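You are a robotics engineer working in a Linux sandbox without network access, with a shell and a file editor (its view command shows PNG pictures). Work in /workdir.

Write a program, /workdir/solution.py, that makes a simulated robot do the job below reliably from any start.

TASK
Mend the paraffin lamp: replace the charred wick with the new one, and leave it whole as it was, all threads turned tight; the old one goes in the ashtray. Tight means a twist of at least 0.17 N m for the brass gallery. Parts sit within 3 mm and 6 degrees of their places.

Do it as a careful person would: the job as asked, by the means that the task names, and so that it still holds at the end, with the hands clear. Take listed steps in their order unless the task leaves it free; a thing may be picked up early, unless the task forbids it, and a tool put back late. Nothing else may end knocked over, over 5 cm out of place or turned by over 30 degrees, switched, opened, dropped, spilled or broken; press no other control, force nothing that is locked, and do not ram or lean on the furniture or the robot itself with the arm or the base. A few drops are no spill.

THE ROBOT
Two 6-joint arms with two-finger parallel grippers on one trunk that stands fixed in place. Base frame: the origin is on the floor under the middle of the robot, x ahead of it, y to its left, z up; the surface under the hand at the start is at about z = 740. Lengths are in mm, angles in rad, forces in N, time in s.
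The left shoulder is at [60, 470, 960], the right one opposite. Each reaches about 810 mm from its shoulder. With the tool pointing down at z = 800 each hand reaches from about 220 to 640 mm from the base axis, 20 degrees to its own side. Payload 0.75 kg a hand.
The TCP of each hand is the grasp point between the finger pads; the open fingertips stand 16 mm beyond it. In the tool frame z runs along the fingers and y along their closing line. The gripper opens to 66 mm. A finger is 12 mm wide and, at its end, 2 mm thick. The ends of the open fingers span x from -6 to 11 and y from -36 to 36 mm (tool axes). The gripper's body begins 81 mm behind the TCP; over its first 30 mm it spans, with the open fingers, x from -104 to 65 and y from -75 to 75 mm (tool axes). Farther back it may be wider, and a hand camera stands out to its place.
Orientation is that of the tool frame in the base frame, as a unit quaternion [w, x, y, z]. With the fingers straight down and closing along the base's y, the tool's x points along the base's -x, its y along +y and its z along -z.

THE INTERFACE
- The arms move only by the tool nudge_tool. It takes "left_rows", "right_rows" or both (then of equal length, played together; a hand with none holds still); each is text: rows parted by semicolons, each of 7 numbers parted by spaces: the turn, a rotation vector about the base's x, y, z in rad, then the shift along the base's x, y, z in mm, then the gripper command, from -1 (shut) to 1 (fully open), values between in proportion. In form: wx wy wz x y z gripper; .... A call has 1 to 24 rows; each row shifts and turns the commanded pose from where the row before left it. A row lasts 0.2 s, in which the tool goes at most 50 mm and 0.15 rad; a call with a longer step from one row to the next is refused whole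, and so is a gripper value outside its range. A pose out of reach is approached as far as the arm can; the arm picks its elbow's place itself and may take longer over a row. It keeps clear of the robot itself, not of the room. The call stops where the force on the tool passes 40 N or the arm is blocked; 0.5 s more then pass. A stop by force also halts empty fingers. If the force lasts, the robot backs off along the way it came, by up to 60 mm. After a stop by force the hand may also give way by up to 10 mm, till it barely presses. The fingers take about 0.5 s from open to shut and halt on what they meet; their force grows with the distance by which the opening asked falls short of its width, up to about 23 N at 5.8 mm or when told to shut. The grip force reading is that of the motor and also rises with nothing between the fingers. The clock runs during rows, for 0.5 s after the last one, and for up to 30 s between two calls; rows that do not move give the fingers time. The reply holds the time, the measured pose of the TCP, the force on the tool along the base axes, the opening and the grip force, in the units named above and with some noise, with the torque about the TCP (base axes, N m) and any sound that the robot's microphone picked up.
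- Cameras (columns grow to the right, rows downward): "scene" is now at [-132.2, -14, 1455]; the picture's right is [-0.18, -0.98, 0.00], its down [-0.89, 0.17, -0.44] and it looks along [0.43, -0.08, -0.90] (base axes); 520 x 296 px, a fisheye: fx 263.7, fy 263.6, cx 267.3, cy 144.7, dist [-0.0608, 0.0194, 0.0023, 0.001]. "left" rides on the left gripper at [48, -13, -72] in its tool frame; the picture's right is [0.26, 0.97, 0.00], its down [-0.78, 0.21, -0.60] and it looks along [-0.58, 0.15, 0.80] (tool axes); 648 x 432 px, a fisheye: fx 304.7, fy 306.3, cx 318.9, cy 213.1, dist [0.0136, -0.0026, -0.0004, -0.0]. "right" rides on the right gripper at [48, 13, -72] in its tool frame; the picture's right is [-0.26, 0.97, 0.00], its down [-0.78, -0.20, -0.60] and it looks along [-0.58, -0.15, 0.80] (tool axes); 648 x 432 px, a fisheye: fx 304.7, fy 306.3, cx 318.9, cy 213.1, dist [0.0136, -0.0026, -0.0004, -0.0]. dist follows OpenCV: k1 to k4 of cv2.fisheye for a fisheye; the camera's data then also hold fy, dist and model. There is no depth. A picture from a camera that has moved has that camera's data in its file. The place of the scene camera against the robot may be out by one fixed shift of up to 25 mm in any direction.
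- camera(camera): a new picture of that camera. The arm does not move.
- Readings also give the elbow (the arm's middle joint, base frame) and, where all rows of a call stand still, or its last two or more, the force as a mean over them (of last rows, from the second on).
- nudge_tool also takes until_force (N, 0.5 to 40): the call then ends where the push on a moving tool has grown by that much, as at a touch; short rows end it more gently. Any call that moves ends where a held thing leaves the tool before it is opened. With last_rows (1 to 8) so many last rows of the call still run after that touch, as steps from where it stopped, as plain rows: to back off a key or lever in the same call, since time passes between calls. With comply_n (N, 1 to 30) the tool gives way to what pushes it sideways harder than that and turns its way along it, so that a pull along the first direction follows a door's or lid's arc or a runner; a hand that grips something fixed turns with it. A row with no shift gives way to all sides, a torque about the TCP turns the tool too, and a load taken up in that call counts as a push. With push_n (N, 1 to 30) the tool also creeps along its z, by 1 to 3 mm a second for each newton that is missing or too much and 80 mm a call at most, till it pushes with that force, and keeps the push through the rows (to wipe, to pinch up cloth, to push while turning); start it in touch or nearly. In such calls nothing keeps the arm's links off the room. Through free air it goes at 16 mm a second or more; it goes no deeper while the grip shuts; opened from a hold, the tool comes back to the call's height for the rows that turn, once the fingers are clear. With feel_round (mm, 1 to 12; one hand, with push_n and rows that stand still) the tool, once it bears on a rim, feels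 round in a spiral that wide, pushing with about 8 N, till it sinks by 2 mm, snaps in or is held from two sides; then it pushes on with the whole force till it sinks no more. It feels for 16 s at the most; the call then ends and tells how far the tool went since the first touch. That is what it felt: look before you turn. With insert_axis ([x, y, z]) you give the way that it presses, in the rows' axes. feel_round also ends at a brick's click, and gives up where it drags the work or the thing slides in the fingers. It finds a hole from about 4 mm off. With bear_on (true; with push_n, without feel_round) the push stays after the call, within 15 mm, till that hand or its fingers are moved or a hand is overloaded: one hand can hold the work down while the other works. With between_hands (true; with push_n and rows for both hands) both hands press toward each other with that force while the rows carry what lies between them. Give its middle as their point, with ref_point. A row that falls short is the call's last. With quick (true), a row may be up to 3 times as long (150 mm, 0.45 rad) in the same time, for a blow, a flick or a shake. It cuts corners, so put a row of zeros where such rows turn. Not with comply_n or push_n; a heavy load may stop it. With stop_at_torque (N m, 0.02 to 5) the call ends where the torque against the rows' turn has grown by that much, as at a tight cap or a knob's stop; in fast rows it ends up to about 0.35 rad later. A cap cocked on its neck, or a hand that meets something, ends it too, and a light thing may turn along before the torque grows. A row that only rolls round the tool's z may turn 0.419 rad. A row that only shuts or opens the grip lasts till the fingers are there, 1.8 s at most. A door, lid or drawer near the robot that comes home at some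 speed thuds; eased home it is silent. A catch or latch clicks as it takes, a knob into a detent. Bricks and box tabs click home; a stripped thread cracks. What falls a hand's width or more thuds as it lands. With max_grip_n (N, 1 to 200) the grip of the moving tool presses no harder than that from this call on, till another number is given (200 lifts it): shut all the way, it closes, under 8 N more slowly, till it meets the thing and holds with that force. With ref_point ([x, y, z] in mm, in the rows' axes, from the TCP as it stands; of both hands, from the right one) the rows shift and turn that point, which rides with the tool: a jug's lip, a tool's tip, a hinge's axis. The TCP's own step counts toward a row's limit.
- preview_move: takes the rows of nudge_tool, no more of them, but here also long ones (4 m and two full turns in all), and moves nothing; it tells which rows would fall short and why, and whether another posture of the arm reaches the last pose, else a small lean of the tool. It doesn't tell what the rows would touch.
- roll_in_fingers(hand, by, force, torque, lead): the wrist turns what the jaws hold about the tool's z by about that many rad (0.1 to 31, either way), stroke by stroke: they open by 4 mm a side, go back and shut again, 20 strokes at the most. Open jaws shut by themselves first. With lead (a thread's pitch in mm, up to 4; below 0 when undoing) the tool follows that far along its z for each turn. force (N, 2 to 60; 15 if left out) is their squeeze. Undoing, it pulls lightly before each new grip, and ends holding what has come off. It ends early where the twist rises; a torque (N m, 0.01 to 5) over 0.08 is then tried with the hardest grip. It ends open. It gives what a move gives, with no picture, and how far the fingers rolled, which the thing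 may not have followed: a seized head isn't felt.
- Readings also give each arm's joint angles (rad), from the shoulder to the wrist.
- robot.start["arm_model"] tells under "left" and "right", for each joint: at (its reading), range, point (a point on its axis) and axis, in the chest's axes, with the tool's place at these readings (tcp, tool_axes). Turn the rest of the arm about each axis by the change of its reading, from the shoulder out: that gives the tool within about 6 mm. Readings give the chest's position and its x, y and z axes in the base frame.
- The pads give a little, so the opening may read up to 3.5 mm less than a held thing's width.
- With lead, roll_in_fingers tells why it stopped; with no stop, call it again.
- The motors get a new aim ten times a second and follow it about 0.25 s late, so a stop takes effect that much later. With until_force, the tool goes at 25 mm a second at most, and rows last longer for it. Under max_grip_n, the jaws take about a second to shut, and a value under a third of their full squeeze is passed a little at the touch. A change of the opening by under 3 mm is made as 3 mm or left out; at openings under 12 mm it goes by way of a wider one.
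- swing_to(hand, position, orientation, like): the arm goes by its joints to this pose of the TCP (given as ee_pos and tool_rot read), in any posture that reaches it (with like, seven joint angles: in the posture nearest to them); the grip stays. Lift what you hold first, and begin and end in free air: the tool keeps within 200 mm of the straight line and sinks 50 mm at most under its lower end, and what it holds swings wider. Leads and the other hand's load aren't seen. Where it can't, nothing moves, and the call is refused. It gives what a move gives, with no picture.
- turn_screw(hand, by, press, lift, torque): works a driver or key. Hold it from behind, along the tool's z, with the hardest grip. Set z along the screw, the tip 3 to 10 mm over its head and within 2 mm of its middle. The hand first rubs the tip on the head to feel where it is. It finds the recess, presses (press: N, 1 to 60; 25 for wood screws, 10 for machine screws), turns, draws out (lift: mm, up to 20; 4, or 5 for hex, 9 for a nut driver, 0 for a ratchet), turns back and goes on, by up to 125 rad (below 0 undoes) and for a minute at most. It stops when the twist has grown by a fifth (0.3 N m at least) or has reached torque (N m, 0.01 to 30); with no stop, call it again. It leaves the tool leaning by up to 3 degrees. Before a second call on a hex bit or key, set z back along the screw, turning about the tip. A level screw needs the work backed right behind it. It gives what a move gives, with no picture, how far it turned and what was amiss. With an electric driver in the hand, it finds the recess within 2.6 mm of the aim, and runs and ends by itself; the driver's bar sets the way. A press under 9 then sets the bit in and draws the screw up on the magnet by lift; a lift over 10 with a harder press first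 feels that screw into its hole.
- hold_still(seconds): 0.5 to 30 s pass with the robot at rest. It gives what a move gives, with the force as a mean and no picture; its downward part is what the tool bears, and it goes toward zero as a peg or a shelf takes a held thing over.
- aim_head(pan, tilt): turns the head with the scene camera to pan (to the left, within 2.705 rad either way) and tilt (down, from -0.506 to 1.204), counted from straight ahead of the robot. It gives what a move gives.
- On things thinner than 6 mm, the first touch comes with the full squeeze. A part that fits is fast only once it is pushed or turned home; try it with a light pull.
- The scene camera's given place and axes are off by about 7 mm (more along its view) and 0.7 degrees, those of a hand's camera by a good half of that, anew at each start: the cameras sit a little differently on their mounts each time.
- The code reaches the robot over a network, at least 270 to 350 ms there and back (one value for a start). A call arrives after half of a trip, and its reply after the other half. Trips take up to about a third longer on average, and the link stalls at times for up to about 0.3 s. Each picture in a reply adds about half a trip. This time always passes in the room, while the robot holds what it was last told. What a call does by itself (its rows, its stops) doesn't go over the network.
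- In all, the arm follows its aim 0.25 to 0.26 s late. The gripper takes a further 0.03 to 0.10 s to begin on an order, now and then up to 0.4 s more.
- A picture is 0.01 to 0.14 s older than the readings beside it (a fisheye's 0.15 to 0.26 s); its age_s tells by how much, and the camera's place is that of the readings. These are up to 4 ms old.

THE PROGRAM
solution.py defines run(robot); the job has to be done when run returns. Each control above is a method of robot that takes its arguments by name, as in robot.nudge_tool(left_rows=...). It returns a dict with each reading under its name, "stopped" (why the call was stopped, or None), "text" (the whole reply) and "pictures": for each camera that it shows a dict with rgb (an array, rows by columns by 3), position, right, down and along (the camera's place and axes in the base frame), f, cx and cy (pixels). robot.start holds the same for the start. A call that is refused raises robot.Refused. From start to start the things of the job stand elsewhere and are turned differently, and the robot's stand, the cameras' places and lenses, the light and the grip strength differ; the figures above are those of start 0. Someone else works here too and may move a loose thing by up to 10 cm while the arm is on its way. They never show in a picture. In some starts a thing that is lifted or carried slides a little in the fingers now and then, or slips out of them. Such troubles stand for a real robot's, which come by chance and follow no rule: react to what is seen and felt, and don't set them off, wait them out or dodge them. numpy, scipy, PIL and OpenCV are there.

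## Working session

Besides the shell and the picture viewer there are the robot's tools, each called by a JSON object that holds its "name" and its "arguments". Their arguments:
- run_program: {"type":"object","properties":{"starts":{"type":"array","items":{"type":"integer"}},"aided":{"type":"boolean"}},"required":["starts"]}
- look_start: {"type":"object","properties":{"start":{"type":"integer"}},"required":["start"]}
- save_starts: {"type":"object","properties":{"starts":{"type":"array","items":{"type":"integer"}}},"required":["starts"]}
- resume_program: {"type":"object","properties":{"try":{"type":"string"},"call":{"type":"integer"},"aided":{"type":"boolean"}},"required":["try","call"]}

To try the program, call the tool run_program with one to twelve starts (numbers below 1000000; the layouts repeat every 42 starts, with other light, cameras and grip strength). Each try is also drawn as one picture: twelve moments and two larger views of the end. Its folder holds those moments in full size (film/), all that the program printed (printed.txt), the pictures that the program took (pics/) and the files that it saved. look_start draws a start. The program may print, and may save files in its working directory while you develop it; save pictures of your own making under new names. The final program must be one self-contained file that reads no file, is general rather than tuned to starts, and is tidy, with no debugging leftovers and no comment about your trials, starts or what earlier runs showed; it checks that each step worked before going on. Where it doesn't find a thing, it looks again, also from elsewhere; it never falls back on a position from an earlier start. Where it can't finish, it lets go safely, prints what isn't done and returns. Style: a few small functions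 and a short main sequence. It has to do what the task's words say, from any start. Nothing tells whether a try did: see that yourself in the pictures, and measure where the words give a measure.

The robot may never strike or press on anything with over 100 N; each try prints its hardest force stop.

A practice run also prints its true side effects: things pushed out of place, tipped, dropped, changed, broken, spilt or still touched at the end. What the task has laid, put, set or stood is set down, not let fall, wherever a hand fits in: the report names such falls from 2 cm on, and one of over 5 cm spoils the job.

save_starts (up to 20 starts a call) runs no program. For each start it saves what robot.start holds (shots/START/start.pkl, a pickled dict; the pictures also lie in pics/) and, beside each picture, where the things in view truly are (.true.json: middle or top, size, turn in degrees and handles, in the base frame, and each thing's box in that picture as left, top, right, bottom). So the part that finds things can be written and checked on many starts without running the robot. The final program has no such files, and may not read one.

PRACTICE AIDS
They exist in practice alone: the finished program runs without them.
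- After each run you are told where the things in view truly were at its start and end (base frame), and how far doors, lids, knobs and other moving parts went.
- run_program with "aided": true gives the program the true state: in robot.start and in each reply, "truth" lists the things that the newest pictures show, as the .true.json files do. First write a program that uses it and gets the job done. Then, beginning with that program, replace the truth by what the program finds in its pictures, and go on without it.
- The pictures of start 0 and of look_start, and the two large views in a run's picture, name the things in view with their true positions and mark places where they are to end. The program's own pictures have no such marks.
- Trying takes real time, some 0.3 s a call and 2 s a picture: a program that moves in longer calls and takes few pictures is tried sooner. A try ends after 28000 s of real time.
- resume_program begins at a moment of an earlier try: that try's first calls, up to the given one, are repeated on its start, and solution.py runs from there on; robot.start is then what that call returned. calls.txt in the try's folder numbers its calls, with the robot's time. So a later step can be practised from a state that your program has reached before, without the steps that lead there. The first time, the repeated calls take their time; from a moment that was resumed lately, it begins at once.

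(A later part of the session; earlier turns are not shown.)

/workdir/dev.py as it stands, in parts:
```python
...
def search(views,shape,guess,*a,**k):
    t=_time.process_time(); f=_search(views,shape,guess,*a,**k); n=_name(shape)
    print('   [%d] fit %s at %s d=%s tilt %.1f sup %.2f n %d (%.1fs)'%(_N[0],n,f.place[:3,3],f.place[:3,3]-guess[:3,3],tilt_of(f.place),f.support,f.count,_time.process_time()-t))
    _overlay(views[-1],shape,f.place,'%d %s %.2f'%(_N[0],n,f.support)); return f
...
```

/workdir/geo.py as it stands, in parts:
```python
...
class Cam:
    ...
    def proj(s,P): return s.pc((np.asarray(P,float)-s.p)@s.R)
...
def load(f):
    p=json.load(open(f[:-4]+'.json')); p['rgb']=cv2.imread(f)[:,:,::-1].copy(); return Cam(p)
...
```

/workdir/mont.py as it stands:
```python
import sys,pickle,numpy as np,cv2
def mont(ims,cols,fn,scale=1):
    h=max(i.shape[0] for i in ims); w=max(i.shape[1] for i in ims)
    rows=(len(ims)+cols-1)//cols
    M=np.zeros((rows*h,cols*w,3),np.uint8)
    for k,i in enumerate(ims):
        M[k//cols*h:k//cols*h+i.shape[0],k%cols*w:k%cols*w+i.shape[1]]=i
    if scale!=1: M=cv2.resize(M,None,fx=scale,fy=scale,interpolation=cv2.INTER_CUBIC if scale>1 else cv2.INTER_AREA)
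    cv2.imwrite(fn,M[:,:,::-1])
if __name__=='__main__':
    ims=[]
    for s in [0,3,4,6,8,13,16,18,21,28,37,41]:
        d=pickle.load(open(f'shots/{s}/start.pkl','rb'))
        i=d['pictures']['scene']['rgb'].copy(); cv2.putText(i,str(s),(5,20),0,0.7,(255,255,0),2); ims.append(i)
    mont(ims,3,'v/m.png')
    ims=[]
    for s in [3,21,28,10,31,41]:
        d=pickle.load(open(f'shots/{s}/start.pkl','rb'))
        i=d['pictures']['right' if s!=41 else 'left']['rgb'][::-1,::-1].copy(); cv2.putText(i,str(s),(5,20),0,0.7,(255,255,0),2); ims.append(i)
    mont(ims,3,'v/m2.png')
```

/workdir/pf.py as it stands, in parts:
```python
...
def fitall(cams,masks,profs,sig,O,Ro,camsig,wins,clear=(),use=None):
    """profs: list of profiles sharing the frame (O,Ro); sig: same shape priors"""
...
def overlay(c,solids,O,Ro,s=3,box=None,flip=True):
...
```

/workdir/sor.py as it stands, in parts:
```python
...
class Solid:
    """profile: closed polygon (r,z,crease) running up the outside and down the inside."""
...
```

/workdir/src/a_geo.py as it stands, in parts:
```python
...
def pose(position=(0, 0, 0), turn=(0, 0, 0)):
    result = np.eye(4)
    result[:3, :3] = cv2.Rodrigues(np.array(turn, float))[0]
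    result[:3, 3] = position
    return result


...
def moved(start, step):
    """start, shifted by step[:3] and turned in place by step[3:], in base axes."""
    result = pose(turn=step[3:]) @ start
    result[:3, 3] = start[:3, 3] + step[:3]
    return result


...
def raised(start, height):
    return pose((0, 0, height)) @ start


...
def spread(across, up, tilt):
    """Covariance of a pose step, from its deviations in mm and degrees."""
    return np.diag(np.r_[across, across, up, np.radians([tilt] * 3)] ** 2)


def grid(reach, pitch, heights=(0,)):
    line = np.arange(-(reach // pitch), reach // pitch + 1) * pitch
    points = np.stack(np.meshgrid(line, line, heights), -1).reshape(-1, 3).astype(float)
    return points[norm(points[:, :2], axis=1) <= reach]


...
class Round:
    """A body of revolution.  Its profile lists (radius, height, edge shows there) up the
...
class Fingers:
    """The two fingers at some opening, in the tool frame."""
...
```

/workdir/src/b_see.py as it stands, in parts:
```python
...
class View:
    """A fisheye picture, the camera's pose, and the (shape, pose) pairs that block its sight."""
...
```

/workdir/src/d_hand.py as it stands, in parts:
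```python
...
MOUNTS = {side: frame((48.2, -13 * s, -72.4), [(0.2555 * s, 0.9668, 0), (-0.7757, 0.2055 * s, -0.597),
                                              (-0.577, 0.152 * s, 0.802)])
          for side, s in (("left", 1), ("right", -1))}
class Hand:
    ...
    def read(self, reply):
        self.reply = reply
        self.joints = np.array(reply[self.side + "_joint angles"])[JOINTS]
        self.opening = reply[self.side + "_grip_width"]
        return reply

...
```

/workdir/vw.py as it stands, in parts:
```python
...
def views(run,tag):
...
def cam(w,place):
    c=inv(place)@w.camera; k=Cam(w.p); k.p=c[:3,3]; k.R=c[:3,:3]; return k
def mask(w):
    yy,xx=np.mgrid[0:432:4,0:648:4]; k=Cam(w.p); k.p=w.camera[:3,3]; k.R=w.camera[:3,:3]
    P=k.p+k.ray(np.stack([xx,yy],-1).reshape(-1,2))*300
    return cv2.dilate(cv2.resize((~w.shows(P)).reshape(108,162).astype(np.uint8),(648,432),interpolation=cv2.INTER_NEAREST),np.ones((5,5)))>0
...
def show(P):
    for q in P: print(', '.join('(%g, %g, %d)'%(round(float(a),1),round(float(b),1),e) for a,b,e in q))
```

View /workdir/v/a.png

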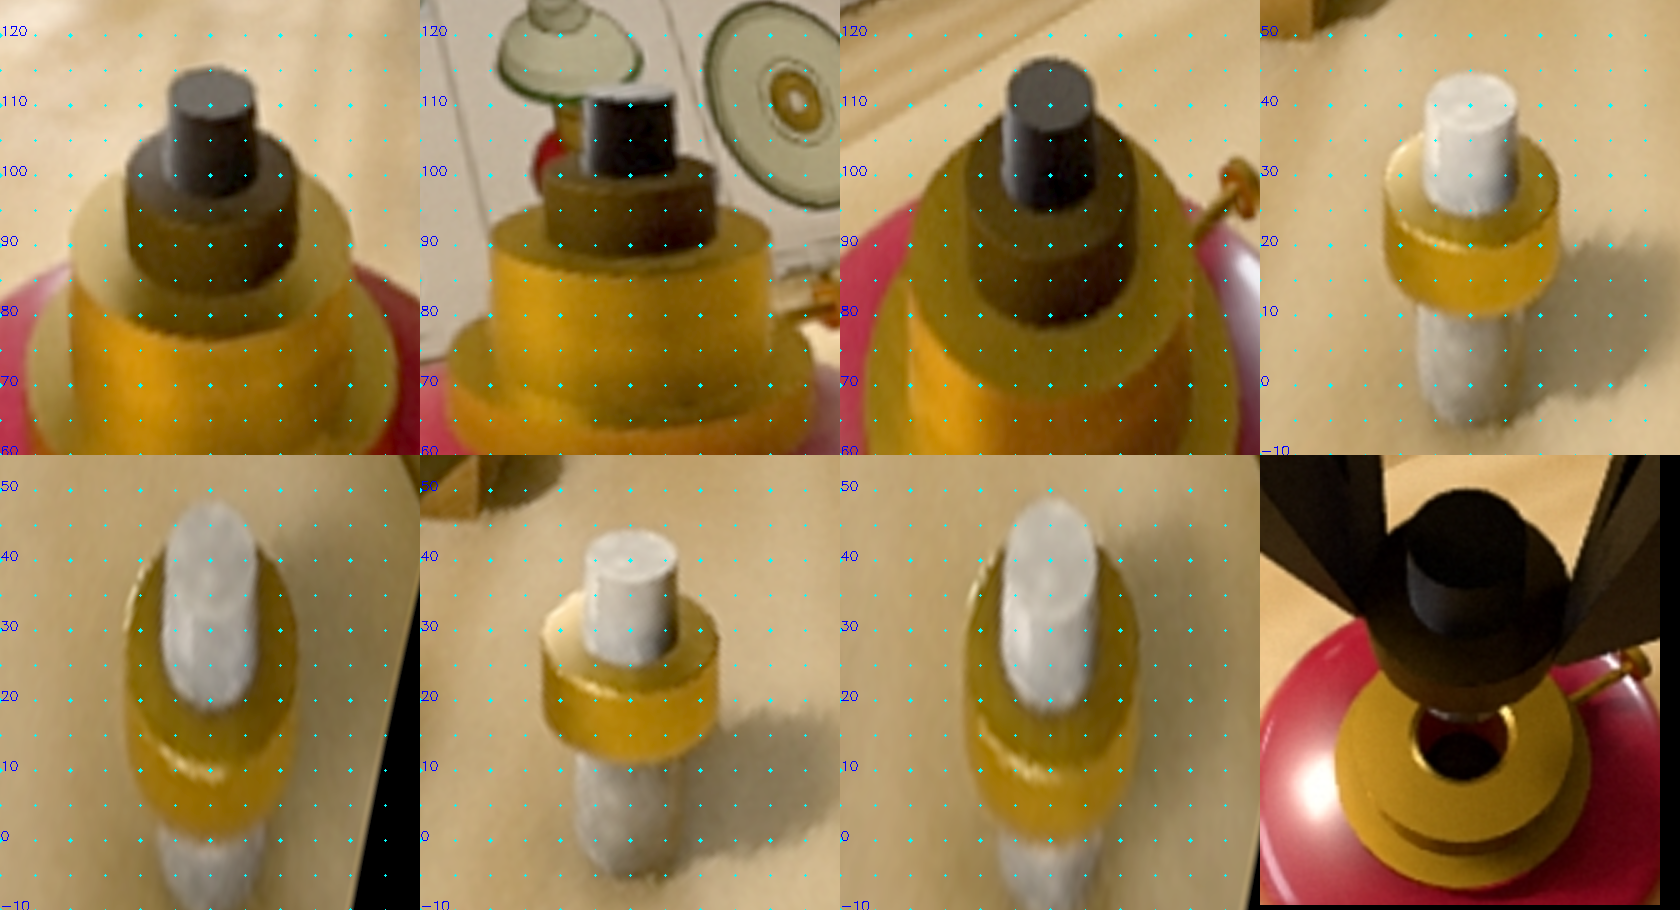

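```bash
cd /workdir; cat > t14.py <<'E'
from vw import *
run='runs/014_start0'
V=views(run,'oldwick')[1:3]+views('runs/013_start0','cone')[2:4]+views(run,'bare')[:1]
cams=[cam(w,search([w],WICK,pose((295,80,749)),grid(20,1.5),spread(5,.5,1)).place) for w in V]; M=[mask(w) for w in V]
F=[(0,0,0),(6.5,0,0),(7.6,1.5,0),(7.6,21,1),(12.4,21,1),(12.4,29,1),(6.6,29,1),(6.5,41,1),(0,41,0)]
sF=np.full((len(F),2),.7); sF[0]=sF[-1]=.01; sF[1,1]=.01;sF[7,1]=.2
P,O,Ro=fitall(cams,M,[F],[sF],np.zeros(3),np.eye(3),np.array([[.7]*3+[.001]*3]*5),[2,2,2,1.5,1.5,1,1,1]); show(P); print(O)
ims=[overlay(c,[Solid(P[0])],O,Ro,6) for c in cams[:2]]
V=views(run,'oldwick')
cams=[cam(w,Fit([w],BARE,w.d['place'],spread(2,2,.3)).place) for w in V]; M=[mask(w) for w in V]
F=[*NECK,(12.4,92,1),(12.4,100,1),(6.5,100,1),(6.5,112,1),(0,112,0)]
sF=np.full((len(F),2),.01); sF[14:-1]=.7
P,O,Ro=fitall(cams,M,[F],[sF],np.zeros(3),np.eye(3),np.array([[.5]*3+[.001]*3]*4),[2,2,2,1.5,1.5,1,1,1]); show([P[0][14:]]); print(O)
w=views(run,'heldwick')[0]; f=Fit([w],BARE,pose((413.5,129.3,749.5)),spread(2,2,.3)); k=cam(w,f.place)
a,b=np.meshgrid(np.arange(-25,25,.1),np.arange(-25,25,.1)); im=cv2.remap(k.rgb,k.proj(np.stack([a,b,0*a+92],-1)).astype(np.float32),None,cv2.INTER_CUBIC); im=(255*(im/255.)**.6).astype(np.uint8)
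for r in (8,9,10,20): 
    for t in np.arange(0,6.28,.2): cv2.circle(im,(int(250+10*r*np.cos(t)),int(250+10*r*np.sin(t))),1,(0,255,255),-1)
ims.append(im)
for w in (views(run,'heldwick')[1],views(run,'ash')[2]):
  for z in (767,):
    k=cam(w,pose((327,-137,0)))
    a,b=np.meshgrid(np.arange(-75,75,.3),np.arange(-75,75,.3)); im=cv2.remap(k.rgb,k.proj(np.stack([-b,-a,0*a+z],-1)).astype(np.float32),None,cv2.INTER_CUBIC); im=(255*(im/255.)**.7).astype(np.uint8)
    for x in range(-70,71,10):
        for y in range(-70,71,10): cv2.circle(im,(int((x+75)/.3),int((y+75)/.3)),1,(255,255,0),-1)
    ims.append(im)
mont(ims,3,'v/a.png')
E
python3 t14.py
```

```text
median 0.18680983781814575 547
(0, 0, 0), (6.6, -0, 0), (7.6, 2, 0), (8.1, 21, 1), (12.1, 20.8, 1), (12.4, 29.2, 1), (6.8, 29.7, 1), (6.4, 41, 1), (0, 41, 0)
[-0.04 -0.1   0.12]
median 0.2200823351740837 1818
(25.5, 67.4, 1), (26, 75.3, 1), (19.8, 75.3, 1), (19.9, 91.9, 1), (12.5, 92.1, 1), (12.3, 100.6, 1), (7.1, 101.3, 1), (6.3, 111.8, 1), (0, 112, 0)
[-0.05  0.04  0.04]
```

View /workdir/v/a.png

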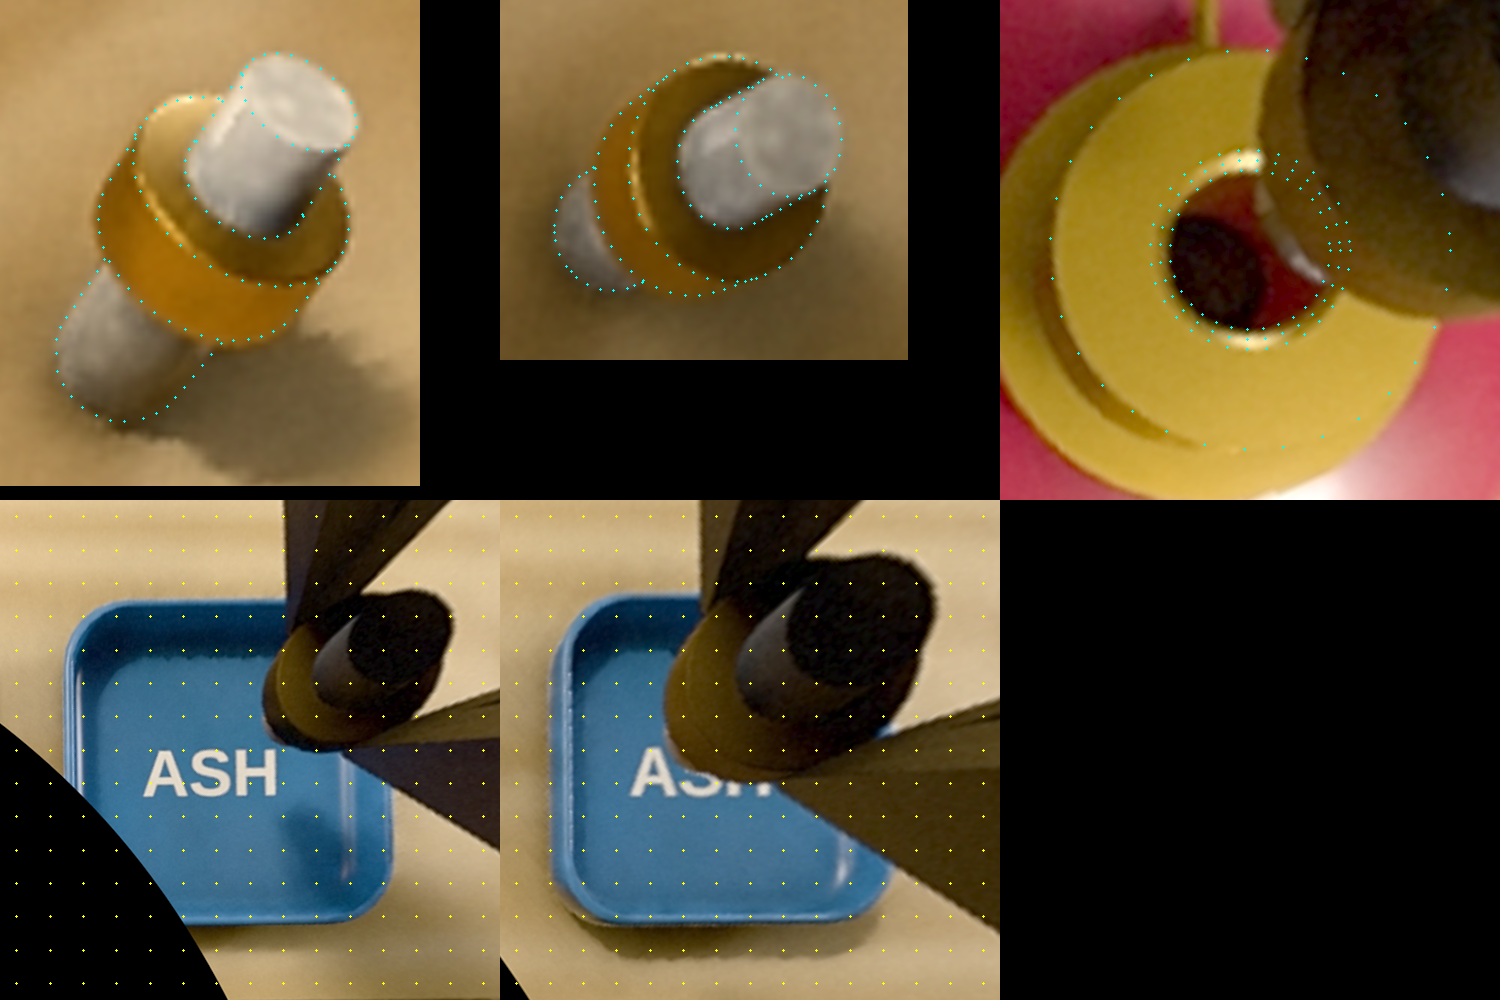

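```bash
cd /workdir; cat tab.py; python3 tab.py; python3 - <<'E'
import pickle
for s in (0,4,12,37):
    d=pickle.load(open(f'/workdir/shots/{s}/start.pkl','rb')); print(s,d['left_ee_pos'],d['right_ee_pos'],d['head pan, tilt'],d['left_tool_rot'])
E
```

```text
import json,pickle,glob,os
import numpy as np
for s in sorted(int(x) for x in os.listdir('shots')):
    T={}
    for c in ['scene','left','right']:
        for t in json.load(open(f'shots/{s}/pics/000_{c}.true.json'))['things']:
            T[t['name']]=t
    d=pickle.load(open(f'shots/{s}/start.pkl','rb'))
    def g(n): 
        return (T[n]['centre'],T[n]['yaw']) if n in T else None
    print(s,'lamp',g('lamp font'),'ash',g('ashtray'),'wick',g('wick'),'board',g('lamp board'),T['lamp board']['size'], 'gal',g('brass gallery'),[n for n in T if n not in('wick','glass chimney','opal shade','brass gallery','dish','ashtray','lamp font','lamp board')])
    print('     ',d['left_ee_pos'],d['right_ee_pos'],d['head pan, tilt'],d['chest position'],d['pictures']['scene']['position'],d['pictures']['left']['f'],d['pictures']['left']['rgb'].shape,d['pictures']['scene']['f'])
0 lamp ([420.0, 130.0, 795.0], -90.0) ash ([330.0, -130.0, 758.0], -90.0) wick ([300.0, 82.0, 769.0], 95.0) board ([400.0, 130.0, 756.0], -90.0) [800.0, 300.0, 33.0] gal ([420.0, 130.0, 843.0], -90.0) []
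      [288.2, 206.2, 1108.0] [285.7, -40.6, 1072.3] [-0.185, 1.121] [-0.1, 0.1, 960.0] [-132.2  -14.  1455. ] 304.7 (432, 648, 3) 263.7
1 lamp ([520.0, 230.0, 795.0], -90.0) ash ([430.0, -30.0, 758.0], -90.0) wick ([365.0, 62.0, 769.0], 136.0) board ([500.0, 230.0, 756.0], -90.0) [800.0, 300.0, 33.0] gal ([520.0, 230.0, 843.0], -90.0) []
      [332.1, 254.6, 1044.0] [287.2, -11.6, 1040.6] [-0.335, 0.916] [0.1, 0.1, 960.1] [-117.4  -31.3 1472.5] 304.7 (432, 648, 3) 263.7
2 lamp ([420.0, 130.0, 795.0], -90.0) ash ([374.0, -114.0, 758.0], -97.0) wick ([309.0, 61.0, 769.0], 51.0) board ([400.0, 130.0, 756.0], -90.0) [800.0, 300.0, 33.0] gal None []
      [337.7, 247.8, 1078.8] [282.2, -58.6, 1041.6] [0.199, 0.77] [-0.2, 0.0, 960.1] [-103.3   20.9 1487.3] 304.7 (432, 648, 3) 263.7
3 lamp ([370.0, 30.0, 795.0], -90.0) ash ([395.0, -152.0, 758.0], -179.0) wick ([292.0, -71.0, 769.0], -144.0) board ([350.0, 30.0, 756.0], -90.0) [800.0, 300.0, 33.0] gal None ['lamp leaflet']
      [334.1, 116.5, 1042.2] [313.0, -164.8, 1074.4] [0.527, 1.126] [-0.0, -0.0, 959.9] [-141.6   38.  1454.7] 304.7 (432, 648, 3) 263.7
4 lamp ([470.0, 80.0, 795.0], -90.0) ash ([386.0, -157.0, 758.0], -5.0) wick None board ([450.0, 80.0, 756.0], -90.0) [800.0, 300.0, 33.0] gal ([470.0, 80.0, 843.0], -90.0) []
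      [263.0, 121.8, 1096.0] [278.4, -77.2, 1071.2] [-0.094, 0.634] [-0.0, -0.1, 960.0] [ -93.4  -10.7 1502.3] 304.7 (432, 648, 3) 263.7
5 lamp ([420.0, 130.0, 795.0], -90.0) ash ([330.0, -130.0, 758.0], -90.0) wick ([269.0, -44.0, 769.0], -33.0) board ([400.0, 130.0, 756.0], -90.0) [800.0, 300.0, 33.0] gal ([420.0, 130.0, 843.0], -90.0) []
      [328.2, 260.0, 1098.4] [284.1, -50.6, 1041.2] [0.438, 1.201] [0.1, -0.1, 960.1] [-145.5   28.8 1449.2] 304.7 (432, 648, 3) 263.7
6 lamp ([470.0, 180.0, 795.0], -90.0) ash ([373.0, -56.0, 758.0], -126.0) wick ([491.0, 16.0, 769.0], 45.0) board ([450.0, 180.0, 756.0], -90.0) [800.0, 300.0, 33.0] gal ([470.0, 180.0, 843.0], -90.0) []
      [321.8, 268.0, 1122.2] [286.6, -22.5, 1040.7] [-0.248, 1.201] [0.1, 0.2, 960.0] [-141.2  -16.6 1449.3] 304.7 (432, 648, 3) 263.7
7 lamp ([470.0, 80.0, 795.0], -90.0) ash ([342.0, -134.0, 758.0], -11.0) wick ([497.0, -39.0, 769.0], -172.0) board ([450.0, 80.0, 756.0], -90.0) [800.0, 300.0, 33.0] gal ([470.0, 80.0, 843.0], -90.0) []
      [321.5, 148.0, 1042.9] [280.3, -68.6, 1042.0] [-0.407, 0.869] [-0.0, -0.1, 960.1] [-116.4  -39.  1477. ] 304.7 (432, 648, 3) 263.7
8 lamp ([420.0, 230.0, 795.0], -90.0) ash ([330.0, -30.0, 758.0], -90.0) wick ([436.0, 105.0, 769.0], -12.0) board ([400.0, 230.0, 756.0], -90.0) [800.0, 300.0, 33.0] gal None []
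      [381.6, 353.8, 1092.3] [287.4, 10.5, 1040.8] [0.553, 0.618] [-0.1, 0.1, 960.2] [-109.3   60.4 1503.9] 304.7 (432, 648, 3) 263.7
9 lamp ([420.0, 180.0, 795.0], -90.0) ash ([330.0, -80.0, 758.0], -90.0) wick ([291.0, 39.0, 769.0], 160.0) board ([400.0, 180.0, 756.0], -90.0) [800.0, 300.0, 33.0] gal ([420.0, 180.0, 843.0], -90.0) []
      [370.0, 291.6, 1085.0] [287.0, -17.6, 1041.4] [0.325, 1.037] [-0.1, 0.2, 960.3] [-127.2   26.9 1461.8] 304.7 (432, 648, 3) 263.7
10 lamp ([470.0, 130.0, 795.0], -90.0) ash ([380.0, -130.0, 758.0], -90.0) wick ([338.0, 9.0, 769.0], -29.0) board ([450.0, 130.0, 756.0], -90.0) [800.0, 300.0, 33.0] gal None ['lamp leaflet']
      [360.5, 211.8, 1043.2] [282.1, -56.3, 1041.6] [0.246, 0.852] [-0.0, 0.1, 960.0] [-110.    24.3 1478.8] 304.7 (432, 648, 3) 263.7
11 lamp ([420.0, 130.0, 795.0], -90.0) ash ([434.0, -87.0, 758.0], -97.0) wick ([318.0, 140.0, 769.0], 146.0) board ([400.0, 130.0, 756.0], -90.0) [800.0, 300.0, 33.0] gal ([420.0, 130.0, 843.0], -90.0) []
      [353.3, 303.7, 1116.5] [282.0, -62.3, 1077.0] [-0.393, 0.92] [-0.0, 0.0, 959.8] [-119.7  -36.1 1472.1] 304.7 (432, 648, 3) 263.7
12 lamp ([420.0, 130.0, 795.0], -90.0) ash ([330.0, -130.0, 758.0], -90.0) wick ([283.0, -29.0, 769.0], -37.0) board ([400.0, 130.0, 756.0], -90.0) [800.0, 300.0, 33.0] gal ([420.0, 130.0, 843.0], -90.0) []
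      [348.0, 231.2, 1064.4] [336.7, -102.0, 1041.6] [-0.258, 0.913] [0.1, 0.1, 960.0] [-115.   -24.3 1472.9] 304.7 (432, 648, 3) 263.7
13 lamp ([470.0, 80.0, 795.0], -90.0) ash ([424.0, -162.0, 758.0], -65.0) wick ([458.0, -29.0, 769.0], -129.0) board ([450.0, 80.0, 756.0], -90.0) [800.0, 300.0, 33.0] gal ([470.0, 80.0, 843.0], -90.0) []
      [306.3, 737.2, 1058.4] [342.2, -84.7, 1041.9] [0.45, 0.641] [-0.1, -0.0, 960.0] [-104.7   49.5 1501.5] 304.7 (432, 648, 3) 263.7
14 lamp ([470.0, 180.0, 795.0], -90.0) ash ([376.0, -44.0, 758.0], -105.0) wick ([341.0, 80.0, 769.0], 38.0) board ([450.0, 180.0, 756.0], -90.0) [800.0, 300.0, 33.0] gal ([470.0, 180.0, 843.0], -90.0) []
      [345.4, 330.9, 1120.0] [287.2, -7.6, 1040.2] [-0.154, 0.688] [-0.1, 0.1, 960.0] [ -97.2  -17.1 1496.1] 304.7 (432, 648, 3) 263.7
15 lamp ([420.0, 130.0, 795.0], -90.0) ash ([330.0, -130.0, 758.0], -90.0) wick ([313.0, 7.0, 769.0], -100.0) board ([400.0, 130.0, 756.0], -90.0) [800.0, 300.0, 33.0] gal ([420.0, 130.0, 843.0], -90.0) []
      [276.5, 222.4, 1129.0] [284.7, -43.3, 1072.8] [-0.281, 1.201] [0.1, -0.1, 960.1] [-141.8  -18.9 1449.3] 304.7 (432, 648, 3) 263.7
16 lamp ([470.0, 80.0, 795.0], -90.0) ash ([350.0, -127.0, 758.0], 34.0) wick ([503.0, -51.0, 769.0], 97.0) board ([450.0, 80.0, 756.0], -90.0) [800.0, 300.0, 33.0] gal ([470.0, 80.0, 843.0], -90.0) []
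      [297.3, 192.5, 1112.2] [339.3, -94.8, 1041.8] [0.513, 0.916] [-0.0, 0.2, 960.0] [-124.4   46.6 1472.6] 304.7 (432, 648, 3) 263.7
17 lamp ([420.0, 180.0, 795.0], -90.0) ash ([330.0, -80.0, 758.0], -90.0) wick ([358.0, 78.0, 769.0], -78.0) board ([400.0, 180.0, 756.0], -90.0) [800.0, 300.0, 33.0] gal ([420.0, 180.0, 843.0], -90.0) []
      [275.7, 223.1, 1152.1] [287.5, -6.0, 1040.8] [0.36, 1.147] [-0.1, 0.0, 960.0] [-138.2   25.9 1453. ] 304.7 (432, 648, 3) 263.7
18 lamp ([420.0, 230.0, 795.0], -90.0) ash None wick ([277.0, 90.0, 769.0], 62.0) board ([400.0, 230.0, 756.0], -90.0) [800.0, 300.0, 33.0] gal None []
      [348.8, 460.3, 1119.8] [394.9, -469.4, 1034.1] [0.717, 0.613] [-0.0, 0.2, 960.1] [-120.2   75.7 1504.5] 304.7 (432, 648, 3) 263.7
19 lamp ([370.0, 130.0, 795.0], -90.0) ash ([313.0, -111.0, 758.0], 95.0) wick ([348.0, 13.0, 769.0], 110.0) board ([350.0, 130.0, 756.0], -90.0) [800.0, 300.0, 33.0] gal None []
      [324.7, 264.2, 1110.8] [284.9, -43.4, 1075.7] [0.241, 0.637] [-0.0, 0.0, 960.2] [ -96.5   27.1 1501.7] 304.7 (432, 648, 3) 263.7
20 lamp ([420.0, 130.0, 795.0], -90.0) ash ([330.0, -130.0, 758.0], -90.0) wick ([324.0, 142.0, 769.0], 169.0) board ([400.0, 130.0, 756.0], -90.0) [800.0, 300.0, 33.0] gal ([420.0, 130.0, 843.0], -90.0) []
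      [276.0, 222.9, 1142.6] [281.8, -61.1, 1041.7] [-0.34, 1.18] [-0.2, -0.1, 960.0] [-141.   -23.3 1450.7] 304.7 (432, 648, 3) 263.7
21 lamp ([420.0, 130.0, 795.0], -90.0) ash ([330.0, -130.0, 758.0], -90.0) wick ([408.0, -24.0, 769.0], -111.0) board ([400.0, 130.0, 756.0], -90.0) [800.0, 300.0, 33.0] gal ([420.0, 130.0, 843.0], -90.0) ['lamp leaflet']
      [334.3, 252.2, 1071.6] [285.4, -39.0, 1062.5] [0.311, 1.15] [-0.1, 0.0, 960.0] [-137.5   22.3 1452.7] 304.7 (432, 648, 3) 263.7
22 lamp ([520.0, 230.0, 795.0], -90.0) ash ([383.0, 32.0, 758.0], -82.0) wick ([422.0, 171.0, 769.0], 140.0) board ([500.0, 230.0, 756.0], -90.0) [800.0, 300.0, 33.0] gal ([520.0, 230.0, 843.0], -90.0) []
      [291.4, 301.3, 1151.1] [287.1, 6.5, 1040.8] [-0.206, 0.812] [-0.2, 0.0, 960.1] [-106.3  -21.1 1482.9] 304.7 (432, 648, 3) 263.7
23 lamp ([420.0, 180.0, 795.0], -90.0) ash ([330.0, -80.0, 758.0], -90.0) wick ([311.0, 88.0, 769.0], 159.0) board ([400.0, 180.0, 756.0], -90.0) [800.0, 300.0, 33.0] gal ([420.0, 180.0, 843.0], -90.0) []
      [316.7, 274.3, 1117.8] [287.0, -19.7, 1041.0] [0.262, 0.873] [0.1, -0.1, 959.9] [-112.    25.5 1476.8] 304.7 (432, 648, 3) 263.7
24 lamp ([420.0, 130.0, 795.0], -90.0) ash ([386.0, -116.0, 758.0], 21.0) wick ([288.0, -44.0, 769.0], 26.0) board ([400.0, 130.0, 756.0], -90.0) [800.0, 300.0, 33.0] gal ([420.0, 130.0, 843.0], -90.0) []
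      [351.1, 273.5, 1087.8] [276.3, -83.9, 1094.4] [-0.222, 0.731] [-0.2, -0.1, 960.1] [-101.3  -23.7 1491.3] 304.7 (432, 648, 3) 263.7
25 lamp ([420.0, 130.0, 795.0], -90.0) ash ([330.0, -130.0, 758.0], -90.0) wick ([357.0, 27.0, 769.0], -158.0) board ([400.0, 130.0, 756.0], -90.0) [800.0, 300.0, 33.0] gal ([420.0, 130.0, 843.0], -90.0) []
      [300.9, 187.6, 1081.8] [285.5, -35.5, 1041.9] [-0.108, 1.047] [-0.0, -0.1, 960.1] [-124.2   -9.  1460.9] 304.7 (432, 648, 3) 263.7
26 lamp ([420.0, 30.0, 795.0], -90.0) ash ([440.0, -161.0, 758.0], -107.0) wick ([324.0, -4.0, 769.0], -122.0) board ([400.0, 30.0, 756.0], -90.0) [800.0, 300.0, 33.0] gal None []
      [266.2, 114.7, 1096.0] [275.4, -88.4, 1087.5] [0.08, 0.663] [-0.0, 0.1, 959.9] [ -95.     9.1 1498.8] 304.7 (432, 648, 3) 263.7
27 lamp ([420.0, 230.0, 795.0], -90.0) ash None wick ([281.0, 52.0, 769.0], -171.0) board ([400.0, 230.0, 756.0], -90.0) [800.0, 300.0, 33.0] gal None []
      [280.2, 350.7, 1075.8] [394.9, -469.8, 1034.3] [-0.042, 0.534] [-0.1, 0.1, 960.0] [ -88.4   -5.  1513.8] 304.7 (432, 648, 3) 263.7
28 lamp ([420.0, 30.0, 795.0], -90.0) ash ([330.0, -230.0, 758.0], -90.0) wick None board ([400.0, 30.0, 756.0], -90.0) [800.0, 300.0, 33.0] gal ([420.0, 30.0, 843.0], -90.0) ['lamp leaflet']
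      [325.3, 139.5, 1042.6] [325.1, -138.3, 1042.9] [-0.031, 0.974] [0.1, 0.1, 959.8] [-117.1   -2.7 1467.3] 304.7 (432, 648, 3) 263.7
29 lamp ([470.0, 80.0, 795.0], -90.0) ash ([346.0, -146.0, 758.0], -24.0) wick ([494.0, -51.0, 769.0], -80.0) board ([450.0, 80.0, 756.0], -90.0) [800.0, 300.0, 33.0] gal ([470.0, 80.0, 843.0], -90.0) []
      [313.8, 164.2, 1043.3] [277.2, -80.9, 1091.8] [0.19, 0.548] [0.2, -0.0, 960.0] [ -91.    22.2 1512.1] 304.7 (432, 648, 3) 263.7
30 lamp ([470.0, 180.0, 795.0], -90.0) ash ([380.0, -80.0, 758.0], -90.0) wick ([467.0, 78.0, 769.0], 95.0) board ([450.0, 180.0, 756.0], -90.0) [800.0, 300.0, 33.0] gal None []
      [314.4, 277.0, 1115.2] [287.5, -10.6, 1061.4] [0.072, 0.48] [-0.1, -0.1, 960.0] [ -86.6    8.7 1520.2] 304.7 (432, 648, 3) 263.7
31 lamp ([370.0, 30.0, 795.0], -90.0) ash ([330.0, -200.0, 758.0], 93.0) wick ([278.0, -23.0, 769.0], 50.0) board ([350.0, 30.0, 756.0], -90.0) [800.0, 300.0, 33.0] gal None ['lamp leaflet']
      [327.2, 133.7, 1042.2] [267.5, -110.4, 1073.5] [0.04, 0.724] [0.0, -0.1, 960.0] [ -98.3    4.3 1492.1] 304.7 (432, 648, 3) 263.7
32 lamp ([420.0, 80.0, 795.0], -90.0) ash ([330.0, -180.0, 758.0], -90.0) wick ([395.0, -98.0, 769.0], -169.0) board ([400.0, 80.0, 756.0], -90.0) [800.0, 300.0, 33.0] gal ([420.0, 80.0, 843.0], -90.0) []
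      [310.7, 733.6, 1075.1] [334.9, -111.1, 1042.0] [-0.154, 1.047] [0.0, -0.0, 960.1] [-124.7  -12.7 1460.8] 304.7 (432, 648, 3) 263.7
33 lamp ([470.0, 80.0, 795.0], -90.0) ash ([380.0, -180.0, 758.0], -90.0) wick ([320.0, -64.0, 769.0], 63.0) board ([450.0, 80.0, 756.0], -90.0) [800.0, 300.0, 33.0] gal None []
      [307.6, 176.7, 1122.2] [336.7, -104.3, 1041.6] [0.106, 0.66] [-0.0, -0.1, 959.9] [ -95.    12.  1499.2] 304.7 (432, 648, 3) 263.7
34 lamp ([370.0, 80.0, 795.0], -90.0) ash ([330.0, -163.0, 758.0], 162.0) wick ([375.0, -52.0, 769.0], 118.0) board ([350.0, 80.0, 756.0], -90.0) [800.0, 300.0, 33.0] gal ([370.0, 80.0, 843.0], -90.0) []
      [297.4, 193.3, 1120.5] [265.0, -115.7, 1094.3] [-0.202, 0.789] [0.1, -0.0, 960.1] [-104.7  -21.  1485.1] 304.7 (432, 648, 3) 263.7
35 lamp ([470.0, 80.0, 795.0], -90.0) ash ([490.0, -104.0, 758.0], -123.0) wick ([329.0, -8.0, 769.0], -150.0) board ([450.0, 80.0, 756.0], -90.0) [800.0, 300.0, 33.0] gal None []
      [312.3, 166.7, 1082.4] [334.1, -113.2, 1041.9] [0.154, 0.634] [0.1, 0.1, 960.0] [ -94.3   17.5 1502.2] 304.7 (432, 648, 3) 263.7
36 lamp ([470.0, 130.0, 795.0], -90.0) ash ([358.0, -99.0, 758.0], -54.0) wick ([472.0, -20.0, 769.0], 25.0) board ([450.0, 130.0, 756.0], -90.0) [800.0, 300.0, 33.0] gal ([470.0, 130.0, 843.0], -90.0) []
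      [294.4, 196.6, 1102.0] [334.8, -109.9, 1042.2] [0.37, 1.052] [0.0, 0.0, 960.0] [-129.8   29.9 1460.5] 304.7 (432, 648, 3) 263.7
37 lamp ([520.0, 130.0, 795.0], -90.0) ash ([465.0, -115.0, 758.0], 100.0) wick ([531.0, 21.0, 769.0], -8.0) board ([500.0, 130.0, 756.0], -90.0) [800.0, 300.0, 33.0] gal ([520.0, 130.0, 843.0], -90.0) []
      [282.3, 758.1, 1099.4] [337.8, -101.4, 1042.0] [0.398, 0.752] [-0.2, 0.1, 960.2] [-108.3   41.5 1489.2] 304.7 (432, 648, 3) 263.7
38 lamp ([370.0, 180.0, 795.0], -90.0) ash ([325.0, -49.0, 758.0], -12.0) wick ([390.0, 75.0, 769.0], 55.0) board ([350.0, 180.0, 756.0], -90.0) [800.0, 300.0, 33.0] gal ([370.0, 180.0, 843.0], -90.0) []
      [277.4, 314.9, 1172.0] [286.2, -26.8, 1040.9] [0.117, 1.094] [-0.1, -0.0, 960.1] [-128.7    9.1 1457.1] 304.7 (432, 648, 3) 263.7
39 lamp ([470.0, 130.0, 795.0], -90.0) ash ([444.0, -97.0, 758.0], -158.0) wick ([364.0, 26.0, 769.0], 48.0) board ([450.0, 130.0, 756.0], -90.0) [800.0, 300.0, 33.0] gal ([470.0, 130.0, 843.0], -90.0) []
      [346.7, 234.5, 1043.6] [339.8, -95.1, 1041.8] [-0.323, 0.915] [0.1, -0.0, 959.9] [-117.   -30.1 1472.6] 304.7 (432, 648, 3) 263.7
40 lamp ([470.0, 180.0, 795.0], -90.0) ash ([342.0, -23.0, 758.0], -171.0) wick ([382.0, 65.0, 769.0], 37.0) board ([450.0, 180.0, 756.0], -90.0) [800.0, 300.0, 33.0] gal None []
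      [302.3, 290.2, 1128.4] [286.9, -17.5, 1041.4] [-0.028, 0.641] [-0.1, -0.1, 960.0] [ -93.4   -3.2 1501.5] 304.7 (432, 648, 3) 263.7
41 lamp ([420.0, 230.0, 795.0], -90.0) ash None wick ([370.0, 125.0, 769.0], 82.0) board ([400.0, 230.0, 756.0], -90.0) [800.0, 300.0, 33.0] gal ([420.0, 230.0, 843.0], -90.0) ['lamp leaflet']
      [404.7, 443.9, 1089.9] [394.7, -470.1, 1034.1] [0.332, 1.201] [0.1, -0.0, 960.0] [-142.8   22.1 1449.3] 304.7 (432, 648, 3) 263.7
42 lamp ([420.0, 130.0, 795.0], -90.0) ash ([330.0, -130.0, 758.0], -90.0) wick ([300.0, 82.0, 769.0], 95.0) board ([400.0, 130.0, 756.0], -90.0) [800.0, 300.0, 33.0] gal ([420.0, 130.0, 843.0], -90.0) []
      [291.6, 201.1, 1114.4] [285.6, -36.8, 1041.2] [-0.222, 1.171] [-0.0, -0.1, 960.1] [-137.8  -15.5 1451.2] 304.7 (432, 648, 3) 263.7
0 [288.2, 206.2, 1108.0] [285.7, -40.6, 1072.3] [-0.185, 1.121] [-0.007, 0.002, 1.0, 0.007]
4 [263.0, 121.8, 1096.0] [278.4, -77.2, 1071.2] [-0.094, 0.634] [-0.005, 0.002, 1.0, 0.009]
12 [348.0, 231.2, 1064.4] [336.7, -102.0, 1041.6] [-0.258, 0.913] [-0.009, 0.002, 1.0, 0.006]
37 [282.3, 758.1, 1099.4] [337.8, -101.4, 1042.0] [0.398, 0.752] [-0.009, -0.002, 1.0, -0.011]Traceback (most recent call last):
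  File "/workdir/tab.py", line 11, in <module>
    print(s,'lamp',g('lamp font'),'ash',g('ashtray'),'wick',g('wick'),'board',g('lamp board'),T['lamp board']['size'], 'gal',g('brass gallery'),[n for n in T if n not in('wick','glass chimney','opal shade','brass gallery','dish','ashtray','lamp font','lamp board')])
                                                                                              ~^^^^^^^^^^^^^^
KeyError: 'lamp board'
```

```bash
cd /workdir; ls runs/009_start0/pics | grep png | tr '\n' ' '; python3 - <<'E'
import cv2,glob,numpy as np
from mont import mont
fs=sorted(glob.glob('runs/009_start0/pics/*left.png'))
ims=[]
for f in fs[10:15]:
    i=cv2.imread(f)[::-1,::-1,::-1][130:432,220:450]; ims.append(cv2.resize(np.ascontiguousarray(i),None,fx=1.5,fy=1.5,interpolation=cv2.INTER_CUBIC))
for f in fs[10:15]:
    i=cv2.imread(f)[::-1,::-1,::-1][130:432,220:450].astype(np.float32); t=16*np.sqrt(i+4); y=cv2.GaussianBlur((t[...,0]+t[...,1]-2*t[...,2])/1.7,(0,0),.8)
    y=np.clip(y*3+20,0,255).astype(np.uint8); ims.append(cv2.resize(np.dstack([y]*3),None,fx=1.5,fy=1.5,interpolation=cv2.INTER_CUBIC))
mont(ims,5,'v/a.png')
E
```

```text
000_left.png 000_right.png 000_scene.png 008_scene.png 011_left.png 013_left.png 016_left.png 018_left.png 022_left.png 033_left.png 036_left.png 040_left.png 054_left.png 058_left.png 063_left.png 074_left.png 076_left.png 080_left.png 093_left.png 096_left.png 102_left.png 104_left.png 106_left.png 109_left.png 111_left.png 114_left.png 126_left.png 129_left.png 132_left.png 
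```

View /workdir/v/a.png

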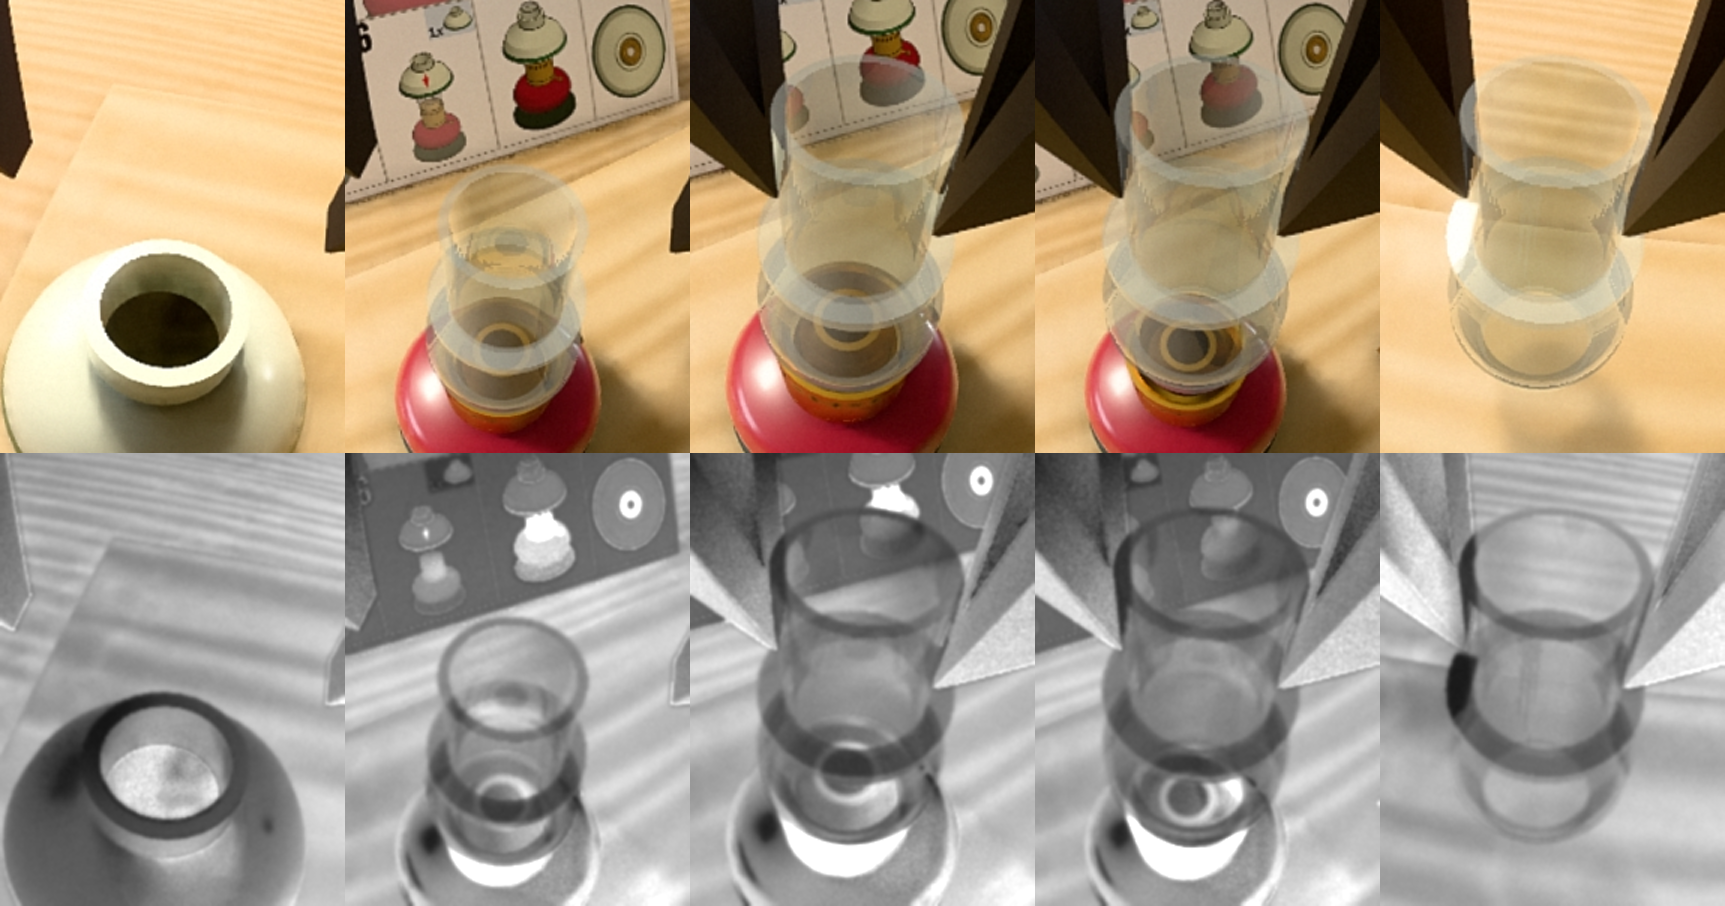

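```bash
cd /workdir; cat > t15.py <<'E'
from vw import *
exec(open('src/d_hand.py').read())
mount=moved(MOUNTS['left'],np.array([-1.18,2.24,5.74,-0.23,0.17,0.01])/[1,1,1,57.3,57.3,57.3])
C=[(0,0,0),(21.5, 0, 1), (21.5, 14, 0), (24.4, 23, 0), (27.3, 33, 0), (27.7, 41, 0), (23.5, 53, 0),(19, 64, 0), (17, 73.5, 0), (23, 74.5, 0), (23.2, 77.4, 1), (17, 77.5, 1), (16.6, 110.3, 1),(14.3, 110.3, 1), (14.3, 104, 0),(0,104,0)]
S=Round(*C); cams=[];M=[];W=[]
for n in ('074','076','080','093'):
    p=json.load(open(f'runs/009_start0/pics/{n}_left.json')); p['rgb']=cv2.imread(f'runs/009_start0/pics/{n}_left.png')[:,:,::-1].copy()
    w=View(p,mount,[(Fingers(32),pose())]); w.p=p
    g=pose((17.5,1,102.4),(0,np.pi+.172,0)); f=search([w],S,g,grid(4,1,(-2,0,2)),spread(3,3,3)); print(f.place[:3,3],f.place[:3,2],f.support,f.count)
    cams.append(cam(w,f.place)); M.append(mask(w))
lamp,out=pickle.load(open('runs/008_start0/views.pkl','rb'))
for p,c,t,o in out:
    v=View(p,c,[(Fingers(o),t)]); v.p=p; f=Fit([v],FONT,lamp,spread(2,2,.3)); f2=Fit([v],S,raised(f.place,99),spread(2,2,1)); print(f2.place[:3,3]-f.place[:3,3],f2.support)
    cams.append(cam(v,raised(f.place,99))); M.append(mask(v))
sC=np.full((len(C),2),.7); sC[:9,1]=.01; sC[:3]=sC[-2:]=.01
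P,O,Ro=fitall(cams,M,[C],[sC],np.zeros(3),np.eye(3),np.array([[2]*3+[.02]*3]*4+[[.4]*3+[.001]*3]*6),[2,2,2,1.5,1.5,1,1,1]); show(P); print(O)
mont([overlay(c,[Solid(P[0])],O,Ro,3) for c in cams[:4]+cams[8:]],6,'v/a.png',.7)
E
python3 t15.py
```

```text
[ 17.62   0.44 102.24] [-0.17 -0.01 -0.99] 0.47999249873586397 466
[ 16.59   0.86 102.33] [-0.16 -0.01 -0.99] 0.40411252287235977 466
[ 16.29   0.71 102.58] [-0.16 -0.01 -0.99] 0.4983840262834685 463
[ 17.58   0.87 106.01] [-0.16 -0.01 -0.99] 0.4355070381551244 453
[ 0.24  0.85 99.47] 0.39299481273735654
[ 0.38 -0.14 99.32] 0.4183777471646952
[ 0.66 -0.04 99.33] 0.3830577243944981
[-0.99  1.19 99.47] 0.3649429162649538
[-1.    1.19 99.61] 0.4668305607925956
[-0.6   0.99 98.64] 0.5206666548475537
median 0.4002799242734909 634
(0, 0, 0), (21.5, 0, 1), (21.5, 14, 0), (23.9, 23, 0), (27.5, 33, 0), (27.3, 41, 0), (23.1, 53, 0), (18, 64, 0), (17.2, 73.5, 0), (23.1, 73.7, 0), (23.2, 77, 1), (17.2, 77.4, 1), (16.7, 110.8, 1), (14.2, 110.8, 1), (14.3, 104, 0), (0, 104, 0)
[ 0.28  0.53 -0.46]
```

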